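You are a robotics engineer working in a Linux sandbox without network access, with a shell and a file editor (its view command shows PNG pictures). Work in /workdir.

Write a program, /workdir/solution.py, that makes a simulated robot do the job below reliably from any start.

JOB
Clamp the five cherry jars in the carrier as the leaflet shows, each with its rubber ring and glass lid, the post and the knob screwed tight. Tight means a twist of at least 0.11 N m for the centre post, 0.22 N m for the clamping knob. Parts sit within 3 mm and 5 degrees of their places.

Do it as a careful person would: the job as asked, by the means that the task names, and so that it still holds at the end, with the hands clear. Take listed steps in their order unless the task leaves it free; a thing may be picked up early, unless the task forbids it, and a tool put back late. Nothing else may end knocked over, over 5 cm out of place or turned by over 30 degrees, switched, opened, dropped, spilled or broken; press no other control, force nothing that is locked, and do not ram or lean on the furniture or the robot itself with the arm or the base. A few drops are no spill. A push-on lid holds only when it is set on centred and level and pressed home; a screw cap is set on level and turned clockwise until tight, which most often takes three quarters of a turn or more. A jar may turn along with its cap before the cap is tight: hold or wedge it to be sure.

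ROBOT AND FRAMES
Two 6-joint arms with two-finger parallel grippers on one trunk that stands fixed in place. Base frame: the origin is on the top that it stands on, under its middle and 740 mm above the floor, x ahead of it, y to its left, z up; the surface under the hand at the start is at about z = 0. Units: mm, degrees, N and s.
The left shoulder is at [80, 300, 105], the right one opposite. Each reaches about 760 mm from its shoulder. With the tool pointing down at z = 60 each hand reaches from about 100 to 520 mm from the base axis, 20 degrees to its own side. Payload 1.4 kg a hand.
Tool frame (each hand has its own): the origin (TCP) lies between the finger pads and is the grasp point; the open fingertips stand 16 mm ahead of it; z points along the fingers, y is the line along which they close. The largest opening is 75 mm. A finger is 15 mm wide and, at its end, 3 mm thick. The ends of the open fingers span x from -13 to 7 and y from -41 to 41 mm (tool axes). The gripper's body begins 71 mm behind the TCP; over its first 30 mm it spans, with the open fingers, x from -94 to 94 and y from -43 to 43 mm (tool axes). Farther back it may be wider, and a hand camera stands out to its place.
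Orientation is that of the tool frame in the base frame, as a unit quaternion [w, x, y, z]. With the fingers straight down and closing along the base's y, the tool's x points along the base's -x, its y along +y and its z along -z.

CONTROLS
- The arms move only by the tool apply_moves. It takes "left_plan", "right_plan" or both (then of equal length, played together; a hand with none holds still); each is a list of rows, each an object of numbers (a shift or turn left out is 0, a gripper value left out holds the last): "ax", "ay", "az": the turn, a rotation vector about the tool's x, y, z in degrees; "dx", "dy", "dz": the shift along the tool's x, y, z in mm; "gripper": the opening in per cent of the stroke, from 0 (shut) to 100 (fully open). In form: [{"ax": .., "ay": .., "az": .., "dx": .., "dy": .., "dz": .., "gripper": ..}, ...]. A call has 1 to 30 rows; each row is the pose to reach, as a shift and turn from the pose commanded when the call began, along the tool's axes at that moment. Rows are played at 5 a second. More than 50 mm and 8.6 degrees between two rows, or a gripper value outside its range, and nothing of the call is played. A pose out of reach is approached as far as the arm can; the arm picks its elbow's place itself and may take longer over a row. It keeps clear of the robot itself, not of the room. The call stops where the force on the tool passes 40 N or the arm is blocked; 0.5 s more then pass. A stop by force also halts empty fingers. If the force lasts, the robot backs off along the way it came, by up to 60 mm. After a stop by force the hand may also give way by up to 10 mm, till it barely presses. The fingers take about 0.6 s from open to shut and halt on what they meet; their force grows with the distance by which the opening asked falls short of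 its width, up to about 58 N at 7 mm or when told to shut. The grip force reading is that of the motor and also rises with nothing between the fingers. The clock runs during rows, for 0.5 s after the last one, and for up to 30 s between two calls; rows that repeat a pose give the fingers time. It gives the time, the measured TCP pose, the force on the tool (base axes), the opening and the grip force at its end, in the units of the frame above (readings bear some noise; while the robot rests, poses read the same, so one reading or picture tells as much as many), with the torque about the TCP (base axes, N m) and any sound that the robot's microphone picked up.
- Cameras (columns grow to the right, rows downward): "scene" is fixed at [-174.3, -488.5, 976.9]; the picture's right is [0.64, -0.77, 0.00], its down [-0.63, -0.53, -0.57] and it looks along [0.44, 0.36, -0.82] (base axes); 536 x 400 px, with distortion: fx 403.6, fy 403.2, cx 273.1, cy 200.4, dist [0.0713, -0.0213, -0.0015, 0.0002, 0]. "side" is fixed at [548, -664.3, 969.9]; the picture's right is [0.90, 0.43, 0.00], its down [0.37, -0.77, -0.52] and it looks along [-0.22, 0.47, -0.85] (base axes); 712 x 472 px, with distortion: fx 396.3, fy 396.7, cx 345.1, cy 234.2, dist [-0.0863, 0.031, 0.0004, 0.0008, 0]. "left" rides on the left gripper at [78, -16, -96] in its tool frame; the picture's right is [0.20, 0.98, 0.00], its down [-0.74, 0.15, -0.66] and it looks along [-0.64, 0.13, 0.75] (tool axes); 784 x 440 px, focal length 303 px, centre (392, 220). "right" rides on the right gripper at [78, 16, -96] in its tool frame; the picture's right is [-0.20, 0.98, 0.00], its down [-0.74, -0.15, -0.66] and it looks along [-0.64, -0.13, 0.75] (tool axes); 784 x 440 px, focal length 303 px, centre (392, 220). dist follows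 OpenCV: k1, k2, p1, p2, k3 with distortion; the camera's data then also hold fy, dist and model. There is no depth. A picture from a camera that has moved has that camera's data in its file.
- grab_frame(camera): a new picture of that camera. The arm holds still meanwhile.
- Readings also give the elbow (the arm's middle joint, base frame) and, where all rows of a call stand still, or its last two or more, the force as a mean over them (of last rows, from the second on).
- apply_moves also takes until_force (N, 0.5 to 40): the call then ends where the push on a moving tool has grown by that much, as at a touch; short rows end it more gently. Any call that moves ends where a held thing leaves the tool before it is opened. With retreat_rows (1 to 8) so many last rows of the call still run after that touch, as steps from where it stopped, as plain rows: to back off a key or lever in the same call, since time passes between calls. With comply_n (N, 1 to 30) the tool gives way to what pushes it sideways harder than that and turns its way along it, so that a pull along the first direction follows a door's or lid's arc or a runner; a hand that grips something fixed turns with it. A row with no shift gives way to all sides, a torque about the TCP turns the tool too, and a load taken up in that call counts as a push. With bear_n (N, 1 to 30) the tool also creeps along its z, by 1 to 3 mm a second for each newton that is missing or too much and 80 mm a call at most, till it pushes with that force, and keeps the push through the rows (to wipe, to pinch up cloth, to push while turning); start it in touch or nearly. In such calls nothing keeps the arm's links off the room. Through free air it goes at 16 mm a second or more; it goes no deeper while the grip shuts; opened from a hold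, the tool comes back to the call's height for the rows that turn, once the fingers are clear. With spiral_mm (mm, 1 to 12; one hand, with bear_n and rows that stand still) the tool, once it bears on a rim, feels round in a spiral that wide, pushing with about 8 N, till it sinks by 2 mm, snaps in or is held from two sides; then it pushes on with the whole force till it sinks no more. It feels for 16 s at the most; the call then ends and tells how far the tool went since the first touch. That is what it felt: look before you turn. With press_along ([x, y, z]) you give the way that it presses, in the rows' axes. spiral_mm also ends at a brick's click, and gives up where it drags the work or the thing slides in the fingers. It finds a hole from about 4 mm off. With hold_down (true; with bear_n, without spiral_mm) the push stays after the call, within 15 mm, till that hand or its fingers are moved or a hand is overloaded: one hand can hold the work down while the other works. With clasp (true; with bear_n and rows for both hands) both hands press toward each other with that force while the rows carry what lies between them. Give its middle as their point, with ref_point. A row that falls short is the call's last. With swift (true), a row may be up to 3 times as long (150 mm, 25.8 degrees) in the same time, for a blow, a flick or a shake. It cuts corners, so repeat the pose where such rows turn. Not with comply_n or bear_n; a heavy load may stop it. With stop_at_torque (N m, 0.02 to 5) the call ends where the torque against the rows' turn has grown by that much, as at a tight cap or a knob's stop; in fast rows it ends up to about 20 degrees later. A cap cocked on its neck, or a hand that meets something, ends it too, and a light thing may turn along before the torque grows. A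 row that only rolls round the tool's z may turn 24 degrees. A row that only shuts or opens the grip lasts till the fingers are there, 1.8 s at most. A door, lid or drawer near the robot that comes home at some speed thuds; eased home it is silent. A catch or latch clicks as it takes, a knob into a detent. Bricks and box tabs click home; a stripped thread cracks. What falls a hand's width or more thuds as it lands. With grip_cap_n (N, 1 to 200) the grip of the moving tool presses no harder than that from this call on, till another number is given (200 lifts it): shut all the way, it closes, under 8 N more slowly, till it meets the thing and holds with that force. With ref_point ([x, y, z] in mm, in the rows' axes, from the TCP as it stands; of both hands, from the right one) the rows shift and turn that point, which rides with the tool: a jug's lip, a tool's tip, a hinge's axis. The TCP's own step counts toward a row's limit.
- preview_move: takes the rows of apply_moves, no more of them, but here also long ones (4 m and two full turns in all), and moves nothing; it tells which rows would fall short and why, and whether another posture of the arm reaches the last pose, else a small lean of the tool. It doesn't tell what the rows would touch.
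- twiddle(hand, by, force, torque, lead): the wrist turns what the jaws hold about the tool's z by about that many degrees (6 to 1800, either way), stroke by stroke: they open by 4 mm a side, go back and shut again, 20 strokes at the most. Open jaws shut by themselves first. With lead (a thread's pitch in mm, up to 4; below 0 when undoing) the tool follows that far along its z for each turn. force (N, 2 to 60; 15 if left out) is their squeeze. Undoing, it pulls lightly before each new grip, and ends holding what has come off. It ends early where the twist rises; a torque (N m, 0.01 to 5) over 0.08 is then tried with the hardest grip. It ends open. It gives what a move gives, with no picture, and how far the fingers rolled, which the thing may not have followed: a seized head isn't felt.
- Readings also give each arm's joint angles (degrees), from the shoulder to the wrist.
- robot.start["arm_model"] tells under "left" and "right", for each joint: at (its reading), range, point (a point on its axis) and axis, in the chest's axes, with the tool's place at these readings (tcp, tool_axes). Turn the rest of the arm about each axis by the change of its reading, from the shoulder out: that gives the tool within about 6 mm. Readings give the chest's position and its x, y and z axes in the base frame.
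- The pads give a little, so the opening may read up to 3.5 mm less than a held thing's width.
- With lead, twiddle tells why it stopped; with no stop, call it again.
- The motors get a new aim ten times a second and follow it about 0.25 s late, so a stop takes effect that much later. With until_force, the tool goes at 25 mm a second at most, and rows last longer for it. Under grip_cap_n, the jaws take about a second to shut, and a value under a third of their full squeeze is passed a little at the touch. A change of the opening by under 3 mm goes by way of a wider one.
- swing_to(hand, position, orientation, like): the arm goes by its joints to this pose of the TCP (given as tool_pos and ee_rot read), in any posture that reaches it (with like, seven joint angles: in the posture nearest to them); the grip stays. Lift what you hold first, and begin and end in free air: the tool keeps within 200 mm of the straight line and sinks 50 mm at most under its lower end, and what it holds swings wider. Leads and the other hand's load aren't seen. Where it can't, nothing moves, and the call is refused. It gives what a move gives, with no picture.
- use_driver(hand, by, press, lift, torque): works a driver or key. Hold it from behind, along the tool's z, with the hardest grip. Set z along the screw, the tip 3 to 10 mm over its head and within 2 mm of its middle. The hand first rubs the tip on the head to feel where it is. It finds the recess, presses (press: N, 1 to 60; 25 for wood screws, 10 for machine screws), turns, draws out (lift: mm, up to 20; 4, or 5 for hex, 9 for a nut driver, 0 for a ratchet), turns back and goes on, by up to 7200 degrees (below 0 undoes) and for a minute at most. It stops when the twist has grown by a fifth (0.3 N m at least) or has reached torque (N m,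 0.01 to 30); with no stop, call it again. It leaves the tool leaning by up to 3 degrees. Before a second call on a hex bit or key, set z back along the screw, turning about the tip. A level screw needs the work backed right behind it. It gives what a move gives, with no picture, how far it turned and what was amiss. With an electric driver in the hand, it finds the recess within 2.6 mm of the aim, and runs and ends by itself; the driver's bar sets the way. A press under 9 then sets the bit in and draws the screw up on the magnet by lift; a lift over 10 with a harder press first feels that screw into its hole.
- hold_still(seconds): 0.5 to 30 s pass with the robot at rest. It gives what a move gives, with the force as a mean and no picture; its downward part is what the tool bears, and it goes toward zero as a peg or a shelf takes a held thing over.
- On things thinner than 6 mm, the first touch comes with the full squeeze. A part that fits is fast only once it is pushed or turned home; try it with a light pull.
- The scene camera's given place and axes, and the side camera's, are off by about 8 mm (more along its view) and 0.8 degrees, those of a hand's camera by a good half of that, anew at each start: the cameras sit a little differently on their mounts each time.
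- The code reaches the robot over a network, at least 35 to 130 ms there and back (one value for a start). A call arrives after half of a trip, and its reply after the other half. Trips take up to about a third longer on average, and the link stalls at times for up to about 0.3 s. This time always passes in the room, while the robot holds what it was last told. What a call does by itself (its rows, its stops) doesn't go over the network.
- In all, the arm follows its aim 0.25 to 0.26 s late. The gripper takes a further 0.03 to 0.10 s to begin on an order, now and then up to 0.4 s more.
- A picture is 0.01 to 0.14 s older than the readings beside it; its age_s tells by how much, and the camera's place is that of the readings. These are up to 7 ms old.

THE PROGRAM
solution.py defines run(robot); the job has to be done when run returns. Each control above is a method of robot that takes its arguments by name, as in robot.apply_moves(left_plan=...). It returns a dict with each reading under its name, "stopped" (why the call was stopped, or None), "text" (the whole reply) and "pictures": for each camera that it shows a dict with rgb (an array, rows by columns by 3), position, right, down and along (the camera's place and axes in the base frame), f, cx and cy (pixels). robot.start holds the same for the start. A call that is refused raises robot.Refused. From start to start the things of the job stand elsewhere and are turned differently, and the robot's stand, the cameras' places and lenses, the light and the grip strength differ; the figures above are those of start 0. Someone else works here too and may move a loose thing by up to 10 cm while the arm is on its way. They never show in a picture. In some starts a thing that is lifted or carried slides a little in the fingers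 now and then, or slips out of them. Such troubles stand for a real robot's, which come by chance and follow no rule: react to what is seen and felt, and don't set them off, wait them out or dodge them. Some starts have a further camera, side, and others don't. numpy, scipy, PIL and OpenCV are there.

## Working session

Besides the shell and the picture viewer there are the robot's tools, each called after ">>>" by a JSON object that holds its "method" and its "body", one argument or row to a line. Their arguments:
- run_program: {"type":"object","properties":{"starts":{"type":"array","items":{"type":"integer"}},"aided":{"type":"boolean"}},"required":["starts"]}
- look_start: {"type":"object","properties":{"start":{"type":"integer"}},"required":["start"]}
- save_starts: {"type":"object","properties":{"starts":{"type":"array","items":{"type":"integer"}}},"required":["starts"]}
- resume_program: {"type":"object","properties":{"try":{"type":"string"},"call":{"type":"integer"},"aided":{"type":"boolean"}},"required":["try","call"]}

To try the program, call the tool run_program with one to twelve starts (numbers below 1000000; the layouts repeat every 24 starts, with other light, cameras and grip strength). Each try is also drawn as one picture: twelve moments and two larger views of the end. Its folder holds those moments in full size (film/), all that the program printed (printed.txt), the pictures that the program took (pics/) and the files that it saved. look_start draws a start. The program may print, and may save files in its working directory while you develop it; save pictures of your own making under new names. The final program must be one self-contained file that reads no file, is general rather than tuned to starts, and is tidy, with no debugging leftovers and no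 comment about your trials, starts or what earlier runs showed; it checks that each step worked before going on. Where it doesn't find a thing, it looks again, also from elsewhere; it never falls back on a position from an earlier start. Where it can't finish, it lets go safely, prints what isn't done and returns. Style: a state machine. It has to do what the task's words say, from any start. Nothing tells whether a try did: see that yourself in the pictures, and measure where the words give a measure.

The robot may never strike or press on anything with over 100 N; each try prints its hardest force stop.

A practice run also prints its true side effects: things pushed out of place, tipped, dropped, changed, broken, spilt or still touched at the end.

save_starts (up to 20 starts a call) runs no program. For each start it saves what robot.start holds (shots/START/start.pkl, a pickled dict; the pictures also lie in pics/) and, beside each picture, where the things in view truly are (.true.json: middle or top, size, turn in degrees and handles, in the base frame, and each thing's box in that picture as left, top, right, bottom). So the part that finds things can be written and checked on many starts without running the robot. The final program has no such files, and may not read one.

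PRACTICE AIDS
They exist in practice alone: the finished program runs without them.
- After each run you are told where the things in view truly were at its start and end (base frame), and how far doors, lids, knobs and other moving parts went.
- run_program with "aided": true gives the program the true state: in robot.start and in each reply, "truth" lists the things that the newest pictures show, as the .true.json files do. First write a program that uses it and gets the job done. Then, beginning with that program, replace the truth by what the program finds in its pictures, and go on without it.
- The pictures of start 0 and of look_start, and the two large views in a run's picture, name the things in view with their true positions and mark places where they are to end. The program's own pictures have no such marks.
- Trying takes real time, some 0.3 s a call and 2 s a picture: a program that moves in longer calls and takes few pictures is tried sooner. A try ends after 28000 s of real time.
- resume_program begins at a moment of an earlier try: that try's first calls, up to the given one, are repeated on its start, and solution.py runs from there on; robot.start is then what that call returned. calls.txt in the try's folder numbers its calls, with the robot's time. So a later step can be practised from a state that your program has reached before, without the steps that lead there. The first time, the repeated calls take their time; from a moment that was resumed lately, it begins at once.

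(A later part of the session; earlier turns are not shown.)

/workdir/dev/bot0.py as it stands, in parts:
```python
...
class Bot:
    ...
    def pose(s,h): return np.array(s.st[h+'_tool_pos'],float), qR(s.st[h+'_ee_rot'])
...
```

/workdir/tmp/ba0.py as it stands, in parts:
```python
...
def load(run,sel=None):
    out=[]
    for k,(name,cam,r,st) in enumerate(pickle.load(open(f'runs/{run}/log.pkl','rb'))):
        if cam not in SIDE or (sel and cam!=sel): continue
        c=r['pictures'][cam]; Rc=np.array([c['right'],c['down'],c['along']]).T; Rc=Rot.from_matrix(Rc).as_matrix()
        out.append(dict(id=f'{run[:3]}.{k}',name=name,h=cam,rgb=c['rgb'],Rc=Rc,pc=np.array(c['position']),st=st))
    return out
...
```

```bash
cd /workdir && mkdir -p src && cat > src/a_kin.py <<'E'
"""Clamp five cherry jars in their carrier: post, jars, rings, lids, star, washer, knob.

Units are mm and degrees; poses are 4x4 matrices in the base frame unless said otherwise.
"""
import cv2
import numpy as np
from scipy.spatial.transform import Rotation

# ---------------------------------------------------------------- poses

UP = np.array([0., 0., 1.])
X, Y, Z = 0, 1, 2


def turn(axis, angle):
    """Pose (or stack of poses) that turns about a coordinate axis."""
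    a = np.radians(angle)
    i, j = (axis + 1) % 3, (axis + 2) % 3
    T = np.tile(np.eye(4), np.shape(a) + (1, 1))
    T[..., i, i] = T[..., j, j] = np.cos(a)
    T[..., j, i] = np.sin(a)
    T[..., i, j] = -np.sin(a)
    return T


def shift(x=0., y=0., z=0.):
    """Pose (or stack of poses) that shifts."""
    p = np.stack(np.broadcast_arrays(x, y, z), -1)
    T = np.tile(np.eye(4), p.shape[:-1] + (1, 1))
    T[..., :3, 3] = p
    return T


def pose_of(v):
    """Pose from a shift and a rotation vector."""
    T = shift(*v[:3])
    T[:3, :3] = cv2.Rodrigues(np.radians(np.asarray(v[3:], float)))[0]
    return T


def vector_of(T):
    """Shift and rotation vector of a pose."""
    return np.concatenate([T[..., :3, 3], Rotation.from_matrix(T[..., :3, :3]).as_rotvec(degrees=True)], -1)


def inv(T):
    return np.linalg.inv(T)


def apply(T, points):
    return points @ np.swapaxes(T[..., :3, :3], -1, -2) + T[..., None, :3, 3]


def nudged(T, v):
    """Pose T shifted and turned about its own origin by v, in the outer axes."""
    out = pose_of(np.r_[0, 0, 0, v[3:]]) @ T
    out[:3, 3] = T[:3, 3] + v[:3]
    return out


def difference(A, B):
    """The v for which nudged(B, v) is A."""
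    v = vector_of(A @ inv(B))
    v[..., :3] = A[..., :3, 3] - B[..., :3, 3]
    return v


def norm(v):
    return np.linalg.norm(v, axis=-1)


def wrap(angle, period=360.):
    return (angle + period / 2) % period - period / 2


def polar(radius, angle):
    return radius * np.array([np.cos(np.radians(angle)), np.sin(np.radians(angle))])


def bearing(v):
    return np.degrees(np.arctan2(v[..., 1], v[..., 0]))


def yaw_of(T):
    return bearing(T[..., :3, 0])


def tilt_of(T):
    return np.degrees(np.arccos(np.clip(T[..., 2, 2], -1, 1)))


def upright(p, yaw=0.):
    return shift(*p) @ turn(Z, yaw)


# ---------------------------------------------------------------- arm kinematics

SIDE = {"left": 1, "right": -1}
OTHER = {"left": "right", "right": "left"}
DOWN = turn(Y, 180)
WRIST_TO_TCP = np.array([44., 0., 166.3])
UPPER_ARM, FOREARM, WRIST_LINK = 264., np.array([245., 60.]), 74.
Q_LOW = np.array([-140., -85., 8., -88., -88., -118.])
Q_HIGH = np.array([140., 115., 172., 88., 88., 118.])
CAMERA = pose_of([78.2, 16.2, -96.5, -29.501, -36.25, 96.817])


def base_of(hand):
    return np.array([60., 300. * SIDE[hand], 105.])


def joints_of(hand, reading):
    """The six joint angles, signed as for the right arm."""
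    m = -SIDE[hand]
    return np.array([m * reading[0], reading[1], reading[3], reading[4], m * (reading[5] - 90), m * reading[6]])


def links(hand, q):
    """Frames of the six joints and of the tool."""
    q = np.asarray(q, float)
    frames = [shift(*base_of(hand)) @ turn(Z, q[..., 0])]
    frames.append(frames[-1] @ shift(20) @ turn(Y, q[..., 1]))
    frames.append(frames[-1] @ shift(z=UPPER_ARM) @ turn(Y, q[..., 2] - 90))
    frames.append(frames[-1] @ shift(FOREARM[0], 0, FOREARM[1]) @ turn(Y, q[..., 3] - 90))
    frames.append(frames[-1] @ shift(z=-WRIST_LINK) @ turn(X, -q[..., 4]))
    frames.append(frames[-1] @ turn(Z, -q[..., 5]))
    frames.append(frames[-1] @ DOWN @ shift(*WRIST_TO_TCP))
    return frames


def forward(hand, q):
    return links(hand, q)[-1]


def inverse(hand, T):
    """Joint angles for a tool pose (or a stack of them); NaN where it is too far."""
    w = T[..., :3, 3] - T[..., :3, :3] @ WRIST_TO_TCP - base_of(hand)
    q1 = bearing(w)
    M = turn(Z, -q1) @ T @ DOWN
    q5 = np.arcsin(np.clip(M[..., 1, 2], -1, 1))
    q6 = -np.arctan2(M[..., 1, 0], M[..., 1, 1])
    pitch = np.arctan2(M[..., 0, 2], M[..., 2, 2])
    out = np.hypot(w[..., 0], w[..., 1]) - 20 + WRIST_LINK * np.sin(pitch)
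    up = w[..., 2] + WRIST_LINK * np.cos(pitch)
    fore = norm(FOREARM)
    c = (out ** 2 + up ** 2 - UPPER_ARM ** 2 - fore ** 2) / (2 * UPPER_ARM * fore)
    elbow = np.arccos(np.where(np.abs(c) < 1, c, np.nan))
    q2 = np.arctan2(out, up) - np.arctan2(fore * np.sin(elbow), UPPER_ARM + fore * np.cos(elbow))
    q3 = elbow + np.arctan2(FOREARM[1], FOREARM[0])
    return np.degrees(np.stack([np.radians(q1), q2, q3, pitch + np.pi - q2 - q3, q5, q6], -1))


def joint_room(q):
    """Degrees to the nearest joint limit; a nearly stretched elbow counts as one."""
    room = np.minimum((q - Q_LOW).min(-1), (Q_HIGH - q).min(-1))
    return np.nan_to_num(np.minimum(room, q[..., 2] - 30), nan=-99.)


E
cat > tmp/col0.py <<'E'
def finger_points():
    rows=[(16,-4.4,2.8),(9,-11,4),(2,-17,5),(-5,-23,6.3),(-11,-29,7.4),(-24,-40,12.5),(-36,-53,17.5),(-48,-70,22.5),(-60,-94,24.3),(-72,-94,24.3)]
    return np.array([[x,y,z] for z,xr,t in rows for x in np.linspace(xr,7,2+int((7-xr)/14)) for y in (0,t)])
FP=finger_points()
def hand_balls(h,gap):
    f=np.c_[FP+[0,gap/2,0],np.zeros(len(FP))]
    body=[[x,y,-85,14] for x in (-75,-44,-12) for y in (-38,0,38)]+[[-44,0,z,34] for z in (-110,-140,-166)]+[[82,-16*SIDE[h],-100,20],[50,-10*SIDE[h],-102,8],[20,-5*SIDE[h],-106,8]]
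    return np.vstack([f,f*[1,-1,1,1],body])
def balls(h,q,gap=75):
    L=links(h,q); B=hand_balls(h,gap); P=apply(L[6],B[:,:3])
    o=[l[...,None,:3,3] for l in L]
    arm=[o[3]]+[o[2]+(o[3]-o[2])*f for f in (0,.25,.5,.75)]+[o[1]+(o[2]-o[1])*f for f in (.35,.7)]
    return np.concatenate([P]+arm,-2),np.r_[B[:,3],50,50,38,38,38,42,42]
def clearance(h,q,cyl,extra=None):
    P,r=balls(h,q)
    d=np.hypot(P[...,None,0]-cyl[:,0],P[...,None,1]-cyl[:,1])-cyl[:,2]; z=P[...,None,2]-cyl[:,3]
    c=np.minimum((np.hypot(np.maximum(d,0),np.maximum(z,0))+np.minimum(np.maximum(d,z),0)).min(-1),P[...,2])
    if extra is not None: c=np.minimum(c,extra(P))
    return (c-r).min(-1)
E
cat > tmp/t.py <<'E'
exec(open('src/a_kin.py').read()); import pickle
q=np.array([[10,20,80,60,20,-50.],[-30,5,100,30,-40,100]])
print(inverse('left',forward('left',q))); 
def ray(c,uv):
    K=np.array([[c['f'],0,c['cx']],[0,c.get('fy',c['f']),c['cy']],[0,0,1]])
    n=cv2.undistortPoints(np.array([[uv]],float),K,c.get('dist',np.zeros(5)))[0,0]
    v=n[0]*c['right']+n[1]*c['down']+c['along']; return c['position'],v/np.linalg.norm(v)
def onz(s,uv,z=0,cam='scene'):
    o,v=ray(pickle.load(open(f'shots/{s}/start.pkl','rb'))['pictures'][cam],uv); return (o+v*(z-o[2])/v[2]).round(0)
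def tri(*rs):
    A=sum(np.eye(3)-np.outer(v,v) for o,v in rs); b=sum((np.eye(3)-np.outer(v,v))@o for o,v in rs); return np.linalg.solve(A,b).round(0)
print('mast',onz(0,(170,262),20),onz(3,(364,302),20),onz(6,(235,315),20),onz(10,(345,270),20))
P=lambda s:pickle.load(open(f'shots/{s}/start.pkl','rb'))['pictures']['scene']
print('head',tri(ray(P(1),(78,85)),ray(P(2),(107,62)),ray(P(5),(422,68)),ray(P(9),(135,97))))
print('leaf',[onz(s,uv) for s,uv in ((1,(326,118)),(1,(400,196)),(3,(118,188)),(3,(252,128)),(6,(344,131)),(6,(425,216)),(7,(186,206)),(7,(296,132)),(13,(92,207)),(14,(171,248)),(12,(325,291)),(21,(352,259)),(23,(313,248)),(18,(168,167)),(18,(277,100)),(22,(311,114)),(22,(396,204)),(10,(154,232)),(10,(229,133)))])
print('wall',[onz(s,uv) for s,uv in ((0,(470,160)),(12,(425,300)),(21,(455,330)),(23,(380,350)),(14,(95,250)),(16,(480,250)))])
E
python3 tmp/t.py
```

```text
[[ 10.  20.  80.  60.  20. -50.]
 [-30.   5. 100.  30. -40. 100.]]
mast [12. 14. 20.] [ 5.  6. 20.] [ -2. -29.  20.] [-5. -6. 20.]
head [-124.   -7.  653.]
leaf [array([555., 322.,   0.]), array([568., -29.,   0.]), array([625., 112.,   0.]), array([ 532., -256.,    0.]), array([579., 460.,   0.]), array([574.,  40.,   0.]), array([532., 259.,   0.]), array([ 570., -164.,    0.]), array([531., -54.,   0.]), array([ 567., -159.,    0.]), array([ 567., -255.,    0.]), array([ 567., -109.,    0.]), array([ 576., -245.,    0.]), array([500.,  86.,   0.]), array([ 499., -310.,   -0.]), array([565., 283.,   0.]), array([ 604., -119.,   -0.]), array([550., 117.,   0.]), array([ 584., -373.,    0.])]
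wall [array([ 849., -431.,    0.]), array([ 786., -123.,    0.]), array([ 817., -176.,    0.]), array([ 830., -448.,    0.]), array([ 739., -149.,    0.]), array([ 819., -405.,   -0.])]
```

```bash
cd /workdir; ls -la . src dev tmp runs | head -120; cat src/a_kin.py
```

```text
.:
total 44
drwxr-xr-x  9 agent agent 4096 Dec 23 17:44 .
drwxr-xr-x 22 root  root  4096 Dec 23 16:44 ..
drwxr-xr-x  2 agent agent 4096 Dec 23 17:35 dev
drwxr-xr-x  2 agent agent 4096 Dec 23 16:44 pics
drwxr-xr-x  7 agent agent 4096 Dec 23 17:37 runs
drwxr-xr-x 42 agent agent 4096 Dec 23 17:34 shots
-rw-r--r--  1 agent agent 6486 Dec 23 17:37 solution.py
drwxr-xr-x  2 agent agent 4096 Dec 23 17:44 src
drwxr-xr-x  3 agent agent 4096 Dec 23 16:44 start0
drwxr-xr-x  2 agent agent 4096 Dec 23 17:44 tmp

dev:
total 36
drwxr-xr-x 2 agent agent 4096 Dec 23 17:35 .
drwxr-xr-x 9 agent agent 4096 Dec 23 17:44 ..
-rw-r--r-- 1 agent agent 1859 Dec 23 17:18 base0.py
-rw-r--r-- 1 agent agent 3199 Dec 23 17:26 bot0.py
-rw-r--r-- 1 agent agent 4628 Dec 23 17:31 geo.py
-rw-r--r-- 1 agent agent 2114 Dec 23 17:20 kin.py
-rw-r--r-- 1 agent agent 1870 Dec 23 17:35 vis0.py
-rw-r--r-- 1 agent agent  612 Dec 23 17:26 viz.py

runs:
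total 28
drwxr-xr-x 7 agent agent 4096 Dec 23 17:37 .
drwxr-xr-x 9 agent agent 4096 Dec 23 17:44 ..
drwxr-xr-x 4 agent agent 4096 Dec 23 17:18 003_start0
drwxr-xr-x 4 agent agent 4096 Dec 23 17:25 004_start0
drwxr-xr-x 4 agent agent 4096 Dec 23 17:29 005_start0
drwxr-xr-x 4 agent agent 4096 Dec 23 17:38 007_start0
drwxr-xr-x 4 agent agent 4096 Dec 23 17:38 007_start3

src:
total 16
drwxr-xr-x 2 agent agent 4096 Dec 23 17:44 .
drwxr-xr-x 9 agent agent 4096 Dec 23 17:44 ..
-rw-r--r-- 1 agent agent 4862 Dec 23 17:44 a_kin.py

tmp:
total 14788
drwxr-xr-x 2 agent agent    4096 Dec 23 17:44 .
drwxr-xr-x 9 agent agent    4096 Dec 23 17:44 ..
-rw-r--r-- 1 agent agent 2558557 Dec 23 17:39 a.png
-rw-r--r-- 1 agent agent 1880250 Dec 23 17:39 b.png
-rw-r--r-- 1 agent agent     677 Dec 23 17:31 ba0.py
-rw-r--r-- 1 agent agent    1506 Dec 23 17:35 ba1.py
-rw-r--r-- 1 agent agent   11299 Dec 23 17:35 ba2.pkl
-rw-r--r-- 1 agent agent    2938 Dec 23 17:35 ba2.py
-rw-r--r-- 1 agent agent  139470 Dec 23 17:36 ba3.pkl
-rw-r--r-- 1 agent agent    3801 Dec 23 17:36 ba3.py
-rw-r--r-- 1 agent agent 1886808 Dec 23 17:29 c.png
-rw-r--r-- 1 agent agent    1219 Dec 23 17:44 col0.py
-rw-r--r-- 1 agent agent    1047 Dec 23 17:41 err.py
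-rw-r--r-- 1 agent agent    7157 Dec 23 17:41 fing.pkl
-rw-r--r-- 1 agent agent    5007 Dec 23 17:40 fing.py
-rw-r--r-- 1 agent agent     864 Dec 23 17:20 kin0.py
-rw-r--r-- 1 agent agent  172496 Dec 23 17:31 mean_left.png
-rw-r--r-- 1 agent agent  125227 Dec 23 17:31 mean_right.png
-rw-r--r-- 1 agent agent    3751 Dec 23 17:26 plan1.py
-rw-r--r-- 1 agent agent     928 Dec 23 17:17 sheet.py
-rw-r--r-- 1 agent agent 2102755 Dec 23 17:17 sheet0.png
-rw-r--r-- 1 agent agent 2083970 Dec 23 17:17 sheet1.png
-rw-r--r-- 1 agent agent 2074357 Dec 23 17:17 sheet2.png
-rw-r--r-- 1 agent agent 2016308 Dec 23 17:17 sheet3.png
-rw-r--r-- 1 agent agent    1426 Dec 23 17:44 t.py
"""Clamp five cherry jars in their carrier: post, jars, rings, lids, star, washer, knob.

Units are mm and degrees; poses are 4x4 matrices in the base frame unless said otherwise.
"""
import cv2
import numpy as np
from scipy.spatial.transform import Rotation

# ---------------------------------------------------------------- poses

UP = np.array([0., 0., 1.])
X, Y, Z = 0, 1, 2


def turn(axis, angle):
    """Pose (or stack of poses) that turns about a coordinate axis."""
    a = np.radians(angle)
    i, j = (axis + 1) % 3, (axis + 2) % 3
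    T = np.tile(np.eye(4), np.shape(a) + (1, 1))
    T[..., i, i] = T[..., j, j] = np.cos(a)
    T[..., j, i] = np.sin(a)
    T[..., i, j] = -np.sin(a)
    return T


def shift(x=0., y=0., z=0.):
    """Pose (or stack of poses) that shifts."""
    p = np.stack(np.broadcast_arrays(x, y, z), -1)
    T = np.tile(np.eye(4), p.shape[:-1] + (1, 1))
    T[..., :3, 3] = p
    return T


def pose_of(v):
    """Pose from a shift and a rotation vector."""
    T = shift(*v[:3])
    T[:3, :3] = cv2.Rodrigues(np.radians(np.asarray(v[3:], float)))[0]
    return T


def vector_of(T):
    """Shift and rotation vector of a pose."""
    return np.concatenate([T[..., :3, 3], Rotation.from_matrix(T[..., :3, :3]).as_rotvec(degrees=True)], -1)


def inv(T):
    return np.linalg.inv(T)


def apply(T, points):
    return points @ np.swapaxes(T[..., :3, :3], -1, -2) + T[..., None, :3, 3]


def nudged(T, v):
    """Pose T shifted and turned about its own origin by v, in the outer axes."""
    out = pose_of(np.r_[0, 0, 0, v[3:]]) @ T
    out[:3, 3] = T[:3, 3] + v[:3]
    return out


def difference(A, B):
    """The v for which nudged(B, v) is A."""
    v = vector_of(A @ inv(B))
    v[..., :3] = A[..., :3, 3] - B[..., :3, 3]
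    return v


def norm(v):
    return np.linalg.norm(v, axis=-1)


def wrap(angle, period=360.):
    return (angle + period / 2) % period - period / 2


def polar(radius, angle):
    return radius * np.array([np.cos(np.radians(angle)), np.sin(np.radians(angle))])


def bearing(v):
    return np.degrees(np.arctan2(v[..., 1], v[..., 0]))


def yaw_of(T):
    return bearing(T[..., :3, 0])


def tilt_of(T):
    return np.degrees(np.arccos(np.clip(T[..., 2, 2], -1, 1)))


def upright(p, yaw=0.):
    return shift(*p) @ turn(Z, yaw)


# ---------------------------------------------------------------- arm kinematics

SIDE = {"left": 1, "right": -1}
OTHER = {"left": "right", "right": "left"}
DOWN = turn(Y, 180)
WRIST_TO_TCP = np.array([44., 0., 166.3])
UPPER_ARM, FOREARM, WRIST_LINK = 264., np.array([245., 60.]), 74.
Q_LOW = np.array([-140., -85., 8., -88., -88., -118.])
Q_HIGH = np.array([140., 115., 172., 88., 88., 118.])
CAMERA = pose_of([78.2, 16.2, -96.5, -29.501, -36.25, 96.817])


def base_of(hand):
    return np.array([60., 300. * SIDE[hand], 105.])


def joints_of(hand, reading):
    """The six joint angles, signed as for the right arm."""
    m = -SIDE[hand]
    return np.array([m * reading[0], reading[1], reading[3], reading[4], m * (reading[5] - 90), m * reading[6]])


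def links(hand, q):
    """Frames of the six joints and of the tool."""
    q = np.asarray(q, float)
    frames = [shift(*base_of(hand)) @ turn(Z, q[..., 0])]
    frames.append(frames[-1] @ shift(20) @ turn(Y, q[..., 1]))
    frames.append(frames[-1] @ shift(z=UPPER_ARM) @ turn(Y, q[..., 2] - 90))
    frames.append(frames[-1] @ shift(FOREARM[0], 0, FOREARM[1]) @ turn(Y, q[..., 3] - 90))
    frames.append(frames[-1] @ shift(z=-WRIST_LINK) @ turn(X, -q[..., 4]))
    frames.append(frames[-1] @ turn(Z, -q[..., 5]))
    frames.append(frames[-1] @ DOWN @ shift(*WRIST_TO_TCP))
    return frames


def forward(hand, q):
    return links(hand, q)[-1]


def inverse(hand, T):
    """Joint angles for a tool pose (or a stack of them); NaN where it is too far."""
    w = T[..., :3, 3] - T[..., :3, :3] @ WRIST_TO_TCP - base_of(hand)
    q1 = bearing(w)
    M = turn(Z, -q1) @ T @ DOWN
    q5 = np.arcsin(np.clip(M[..., 1, 2], -1, 1))
    q6 = -np.arctan2(M[..., 1, 0], M[..., 1, 1])
    pitch = np.arctan2(M[..., 0, 2], M[..., 2, 2])
    out = np.hypot(w[..., 0], w[..., 1]) - 20 + WRIST_LINK * np.sin(pitch)
    up = w[..., 2] + WRIST_LINK * np.cos(pitch)
    fore = norm(FOREARM)
    c = (out ** 2 + up ** 2 - UPPER_ARM ** 2 - fore ** 2) / (2 * UPPER_ARM * fore)
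    elbow = np.arccos(np.where(np.abs(c) < 1, c, np.nan))
    q2 = np.arctan2(out, up) - np.arctan2(fore * np.sin(elbow), UPPER_ARM + fore * np.cos(elbow))
    q3 = elbow + np.arctan2(FOREARM[1], FOREARM[0])
    return np.degrees(np.stack([np.radians(q1), q2, q3, pitch + np.pi - q2 - q3, q5, q6], -1))


def joint_room(q):
    """Degrees to the nearest joint limit; a nearly stretched elbow counts as one."""
    room = np.minimum((q - Q_LOW).min(-1), (Q_HIGH - q).min(-1))
    return np.nan_to_num(np.minimum(room, q[..., 2] - 30), nan=-99.)
```

```bash
cd /workdir; cat dev/bot0.py dev/geo.py dev/vis0.py dev/viz.py; cat tmp/col0.py
```

```text
import pickle
CAMP={'left':np.array([78.,-16,-96]),'right':np.array([78.,16,-96])}
def camR(h):
    m=SIDE[h]
    a=-CAMP[h]+[0,0,4.6]; 
    a=np.array([-0.642,0.131*m,0.755]); a/=np.linalg.norm(a)
    r=np.array([0.2*m,0.98,0]); r-=a*(a@r); r/=np.linalg.norm(r)
    return np.array([r,np.cross(a,r),a]).T
class Bot:
    def __init__(s,robot):
        s.r=robot; s.st=robot.start; s.log=[]; s.cmd={h:s.pose(h) for h in SIDE}; s.moves=[]
    def pose(s,h): return np.array(s.st[h+'_tool_pos'],float), qR(s.st[h+'_ee_rot'])
    def q(s,h): return joints_of(h,s.st[h+'_joint angles'])
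    def path(s,h,poses,grip=None,**kw):
        for i in range(0,len(poses),30):
            p0,R0=s.cmd[h]; rows=[]
            for p,R in poses[i:i+30]:
                d=R0.T@(p-p0); rv=Rot.from_matrix(R0.T@R).as_rotvec(degrees=True)
                r={k:float(v) for k,v in zip(('dx','dy','dz','ax','ay','az'),np.r_[d,rv])}
                if grip is not None: r['gripper']=grip
                rows.append(r)
            s.st=s.r.apply_moves(**{h+'_plan':rows},**kw)
            s.cmd[h]=(np.array(p,float),R)
            s.moves.append((h,s.cmd[h],{k:v for k,v in s.st.items() if k not in('pictures','truth')}))
            extra=[l for l in s.st['text'].split('\n') if not l.startswith(('time','left_','right_','chest','left joints','right joints'))]
            extra=[l for l in extra if not l.startswith('stops so far')]
            if extra: print('   !',extra)
            if s.st['stopped'] or 'out of reach' in s.st['text']:
                s.cmd[h]=s.pose(h); return False
        return True
    def line(s,h,p,R,grip=None,step=35,astep=7,hold=0,**kw):
        p0,R0=s.cmd[h]; p=np.array(p,float)
        rv=Rot.from_matrix(R0.T@R).as_rotvec()
        n=int(max(1,np.ceil(np.linalg.norm(p-p0)/step),np.ceil(np.degrees(np.linalg.norm(rv))/astep)))
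        s.path(h,[(p0+(p-p0)*i/n,R0@Rot.from_rotvec(rv*i/n).as_matrix()) for i in list(range(1,n+1))+[n]*hold],grip,**kw)
    def joint(s,h,q,grip=None,hold=2):
        q0=ik(h,*s.cmd[h]); 
        for n in range(1,200):
            ps=[fk(h,q0+(q-q0)*i/n) for i in range(n+1)]
            if all(np.linalg.norm(a[0]-b[0])<45 and Rot.from_matrix(a[1].T@b[1]).magnitude()<0.14 for a,b in zip(ps,ps[1:])): break
        s.path(h,ps[1:]+[ps[-1]]*hold,grip)
        print('joint',h,np.round(q,1),'err',np.round(s.q(h)-q,1),'pos err',np.round(s.pose(h)[0]-s.cmd[h][0],1),'t',s.st['time'])
    def snap(s,cam,name=None):
        r=s.r.grab_frame(camera=cam)
        s.log.append((name,cam,r,{k:v for k,v in s.st.items() if k!='pictures'}))
        return r
    def save(s):
        pickle.dump(s.log,open('log.pkl','wb')); pickle.dump(s.moves,open('moves.pkl','wb'))
def view_pose(h,target,d,az,el,roll,px=(392,130)):
    a=-np.array([np.cos(np.radians(el))*np.cos(np.radians(az)),np.cos(np.radians(el))*np.sin(np.radians(az)),np.sin(np.radians(el))])
    r=np.array([np.sin(np.radians(az)),-np.cos(np.radians(az)),0])
    Rv=np.array([r,np.cross(a,r),a]).T@Rz(roll)
    v=np.array([px[0]-392,px[1]-220,303.2]); v/=np.linalg.norm(v)
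    Rc=Rv@Rot.align_vectors([[0,0,1]],[v])[0].as_matrix()
    R=Rc@camR(h).T
    return np.array(target,float)-a*d-R@CAMP[h],R
import cv2
from scipy.ndimage import map_coordinates
class Tube:
    def __init__(s,r,z0,z1,bore=0.,at=(0.,0.),n=48,use=True):
        s.r,s.z0,s.z1,s.bore,s.at,s.n,s.use=r,z0,z1,bore,np.array([at[0],at[1],0.]),n,use
    def hit(s,o,d):
        o=o-s.at
        dz=np.where(np.abs(d[:,2])<1e-9,1e-9,d[:,2])
        ta,tb=(s.z0-o[2])/dz,(s.z1-o[2])/dz
        a=d[:,0]**2+d[:,1]**2+1e-12; b=(d[:,0]*o[0]+d[:,1]*o[1])/a; c=(o[0]**2+o[1]**2)/a
        w=np.sqrt(np.maximum(b*b-c+s.r**2/a,0))
        t0=np.maximum(np.minimum(ta,tb),-b-w); t1=np.minimum(np.maximum(ta,tb),-b+w)
        if s.bore:
            w=np.sqrt(np.maximum(b*b-c+s.bore**2/a,0))
            t0=np.where(np.abs(t0+b)<w,-b+w,t0)
        return np.where((t0<t1)&(t0>0),t0,np.inf)
    def edges(s,o):
        a=(np.arange(s.n)+.5)*2*np.pi/s.n
        u=np.c_[np.cos(a),np.sin(a),0*a]; v=np.c_[-np.sin(a),np.cos(a),0*a]
        X=[s.at+u*r+[0,0,z] for r in (s.r,s.bore) if r for z in (s.z0,s.z1)]; T=[v]*len(X)
        o=o-s.at; phi=np.arctan2(o[1],o[0]); half=np.arccos(min(s.r/max(np.hypot(o[0],o[1]),1e-6),1))
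        for g in (phi-half,phi+half):
            f=(np.arange(s.n//6)+.5)/(s.n//6)
            X.append(s.at+[s.r*np.cos(g),s.r*np.sin(g),s.z0]+np.outer(f,[0,0,s.z1-s.z0])); T.append(np.tile([0,0,1.],(len(f),1)))
        return np.vstack(X),np.vstack(T)
class Prism:
    def __init__(s,pts,z0,z1,n=6,use=True):
        s.pts,s.z0,s.z1,s.n,s.use=np.array(pts,float),z0,z1,n,use
        e=np.roll(s.pts,-1,0)-s.pts
        s.N=np.vstack([np.c_[e[:,1],-e[:,0],0*e[:,0]],[0,0,1],[0,0,-1]])
        s.c=np.r_[(s.N[:-2,:2]*s.pts).sum(1),z1,-z0]
    def hit(s,o,d):
        k=d@s.N.T; k=np.where(np.abs(k)<1e-9,1e-9,k); t=(s.c-s.N@o)/k
        t0=np.where(k<0,t,-np.inf).max(1); t1=np.where(k>0,t,np.inf).min(1)
        return np.where((t0<t1)&(t0>0),t0,np.inf)
    def edges(s,o):
        X=[];T=[]; f=(np.arange(s.n)+.5)/s.n
        for a,b in zip(s.pts,np.roll(s.pts,-1,0)):
            for p,q in ((np.r_[a,s.z0],np.r_[b,s.z0]),(np.r_[a,s.z1],np.r_[b,s.z1]),(np.r_[a,s.z0],np.r_[a,s.z1])):
                X.append(p+np.outer(f,q-p)); T.append(np.tile((q-p)/np.linalg.norm(q-p),(s.n,1)))
        return np.vstack(X),np.vstack(T)
def polar(r,a): return np.array([r*np.cos(np.radians(a)),r*np.sin(np.radians(a))])
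def bar(r0,r1,w,a): return [rot(2,a)[:2,:2]@p for p in ((r0,-w/2),(r1,-w/2),(r1,w/2),(r0,w/2))]
DIM=dict(cR=104,cz=6,cP=68,cri=29.5,cro=32.5,ch=22,sr=4,sz=14,
 jr=26,jz0=3,jz1=62,jn=19,jz2=70, lr=28.5,lh=12,lr2=27,lh2=13, rr=28.5,ri=23,rh=3,rt=37.5,rw=12,
 hr=14,hh=24,hb=4.5,aw=14,az0=2,az1=6,pR=68,pr=11,ph=6, wr=12,wh=12,wb=4.5, kr=18,kz=11,kh=25,kn=10,
 br=28,bh=10,b2=19,b2h=30,bb=11, xr=10.4,xh=90,tr=4,th=140)
def shapes(D):
    g=type('D',(),D); five=np.arange(5)*72
    return dict(
     carrier=[Tube(g.cR,0,g.cz,n=120)]+[Tube(g.cro,g.cz,g.ch,g.cri,polar(g.cP,a)) for a in five]+[Tube(g.sr,g.cz,g.sz,n=18)],
     jar=[Tube(g.jr,g.jz0,g.jz1,n=72),Tube(g.jn,g.jz1,g.jz2)],
     lid=[Tube(g.lr,0,g.lh,n=72),Tube(g.lr2,g.lh,g.lh2,n=72)],
     ring=[Tube(g.rr,0,g.rh,g.ri,n=72),Prism(bar(g.rr-2,g.rt,g.rw,0),0,g.rh)],
     star=[Tube(g.hr,g.az0,g.hh,g.hb,n=36)]+[Prism(bar(10,g.pR,g.aw,a),g.az0,g.az1,8) for a in five]+[Tube(g.pr,0,g.ph,0,polar(g.pR,a),24) for a in five],
     washer=[Tube(g.wr,0,g.wh,g.wb,n=48)],
     knob=[Tube(g.kr,g.kz,g.kh,n=60),Tube(g.kn,0,g.kz,n=36)],
     stand=[Tube(g.br,0,g.bh,n=60),Tube(g.b2,g.bh,g.b2h,g.bb,n=48)],
     post=[Prism([polar(g.xr,a) for a in np.arange(6)*60],5,g.xh,12),Tube(g.tr,g.xh,g.th,n=72)])
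F=303.2; C=np.array([391.5,219.5])
def project(Xc): return Xc[:,:2]/Xc[:,2:]*F+C
def first_hit(solids,o,d): return np.min([s.hit(o,d) for s in solids],0)
def all_edges(solids,o):
    e=[s.edges(o) for s in solids if s.use]
    return np.vstack([a for a,b in e]),np.vstack([b for a,b in e])
def outline(solids,R,t,mask=None,others=()):
    o=-R.T@t
    X,T=all_edges(solids,o); Xc=X@R.T+t
    Xc[:,2]=np.maximum(Xc[:,2],1); uv=project(Xc)
    ok=(Xc[:,2]>20)&(uv[:,0]>4)&(uv[:,0]<779)&(uv[:,1]>4)&(uv[:,1]<435)
    i=np.nonzero(ok)[0]
    if mask is not None: i=i[~mask[uv[i,1].round().astype(int),uv[i,0].round().astype(int)]]
    if len(i): i=i[first_hit(solids,o,X[i]-o)>1-.6/Xc[i,2]]
    for sol,R2,t2 in others:
        if len(i): i=i[first_hit(sol,-R2.T@t2,Xc[i]@R2)>1]
    if not len(i): return i,uv[i],uv[i],i
    d=project(Xc[i]+.1*T[i]@R.T)-uv[i]; n=np.c_[d[:,1],-d[:,0]]; n/=np.linalg.norm(n,axis=1)[:,None]+1e-9
    side=[np.isfinite(first_hit(solids,o,np.c_[(uv[i]+k*n-C)/F,np.ones(len(i))]@R)) for k in (-.4,.4)]
    n[side[1]&~side[0]]*=-1
    return i,uv[i],n,side[0]!=side[1]
def chroma(rgb):
    im=cv2.GaussianBlur(rgb.astype(np.float32),(0,0),.7)+6
    L=np.log(im); u=L[...,0]-L[...,1]; v=L[...,2]-L[...,1]; l=L.mean(2)
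    m=(l>np.percentile(l,40))
    return u-np.median(u[m]),v-np.median(v[m]),l-np.median(l[m])
def ramp(x,a,b): return np.clip((x-a)/(b-a),0,1)
def likeness(kind,u,v,l):
    if kind=='ring': return ramp(u,.45,.85)
    if kind=='jar': return ramp(u,.12,.45)*ramp(l,-.2,-.6)
    if kind=='lid': return ramp(u,-.08,-.26)
    if kind=='star': return ramp(v,.25,.65)
    if kind=='washer': return ramp(v,-.15,-.45)
    if kind=='knob': return ramp(l,-.8,-1.5)
    if kind=='stand': return ramp(u,.08,.22)
def sample(img,uv,n,k):
    P=(uv[:,None,:]+k[None,:,None]*n[:,None,:]).astype(np.float32)
    return cv2.remap(img,P[...,0],P[...,1],cv2.INTER_LINEAR,borderMode=cv2.BORDER_REPLICATE)
def find_edges(v,kind,uv,n,sil,reach):
    k=np.arange(-reach-3,reach+3.01,.5)
    t=np.c_[-n[:,1],n[:,0]]
    rgb=sum(sample(v['f'],uv+j*t,n,k) for j in (-1,0,1))/3
    g=rgb[:,2:]-rgb[:,:-2]; k1=k[1:-1]; m=np.linalg.norm(g,axis=2)
    N=np.arange(len(uv)); near=np.exp(-.5*(k1/reach)**2)*(np.abs(k1)<=reach)
    if kind in('carrier','post'):
        pk=(m>=np.roll(m,1,1))&(m>=np.roll(m,-1,1))
        j=(np.sqrt(m)*pk*near).argmax(1); ok=m[N,j]>4
    else:
        if kind not in v: v[kind]=likeness(kind,*v['uvl']).astype(np.float32)
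        s=sample(v[kind],uv,n,k); d=np.zeros_like(m); d[:,2:-2]=s[:,:-6]-s[:,6:]+s[:,2:-4]-s[:,4:-2]
        j=(d*near).argmax(1); ok=(d[N,j]>.5)&sil
        j=np.clip(j,4,len(k1)-5)
        c=rgb[N,j+5]-rgb[N,j-3]; c/=np.linalg.norm(c,axis=1)[:,None]+1e-6
        m=(g*c[:,None,:]).sum(2)
        j=np.where(np.abs(np.arange(len(k1))-j[:,None])<=3,m,-1e9).argmax(1)
    j=np.clip(j,1,len(k1)-2); a,b,c=m[N,j-1],m[N,j],m[N,j+1]
    return k1[j]+.5*np.clip(.5*(a-c)/np.minimum(a-2*b+c,-1e-6),-1,1),ok
import cv2, numpy as np, pickle
def sheet(ims,cols,out,scale=1):
    ims=[cv2.resize(i,None,fx=scale,fy=scale,interpolation=cv2.INTER_CUBIC) if scale!=1 else i for i in ims]
    H=max(i.shape[0] for i in ims);W=max(i.shape[1] for i in ims)
    ims=[cv2.copyMakeBorder(i,0,H-i.shape[0],0,W-i.shape[1],cv2.BORDER_CONSTANT) for i in ims]
    while len(ims)%cols: ims.append(np.zeros_like(ims[0]))
    cv2.imwrite(out,np.vstack([np.hstack(ims[i:i+cols]) for i in range(0,len(ims),cols)])[:,:,::-1])
def lab(im,t):
    im=np.ascontiguousarray(im).copy(); cv2.putText(im,str(t),(4,16),0,0.55,(255,255,0),2); return im
def finger_points():
    rows=[(16,-4.4,2.8),(9,-11,4),(2,-17,5),(-5,-23,6.3),(-11,-29,7.4),(-24,-40,12.5),(-36,-53,17.5),(-48,-70,22.5),(-60,-94,24.3),(-72,-94,24.3)]
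    return np.array([[x,y,z] for z,xr,t in rows for x in np.linspace(xr,7,2+int((7-xr)/14)) for y in (0,t)])
FP=finger_points()
def hand_balls(h,gap):
    f=np.c_[FP+[0,gap/2,0],np.zeros(len(FP))]
    body=[[x,y,-85,14] for x in (-75,-44,-12) for y in (-38,0,38)]+[[-44,0,z,34] for z in (-110,-140,-166)]+[[82,-16*SIDE[h],-100,20],[50,-10*SIDE[h],-102,8],[20,-5*SIDE[h],-106,8]]
    return np.vstack([f,f*[1,-1,1,1],body])
def balls(h,q,gap=75):
    L=links(h,q); B=hand_balls(h,gap); P=apply(L[6],B[:,:3])
    o=[l[...,None,:3,3] for l in L]
    arm=[o[3]]+[o[2]+(o[3]-o[2])*f for f in (0,.25,.5,.75)]+[o[1]+(o[2]-o[1])*f for f in (.35,.7)]
    return np.concatenate([P]+arm,-2),np.r_[B[:,3],50,50,38,38,38,42,42]
def clearance(h,q,cyl,extra=None):
    P,r=balls(h,q)
    d=np.hypot(P[...,None,0]-cyl[:,0],P[...,None,1]-cyl[:,1])-cyl[:,2]; z=P[...,None,2]-cyl[:,3]
    c=np.minimum((np.hypot(np.maximum(d,0),np.maximum(z,0))+np.minimum(np.maximum(d,z),0)).min(-1),P[...,2])
    if extra is not None: c=np.minimum(c,extra(P))
    return (c-r).min(-1)
```

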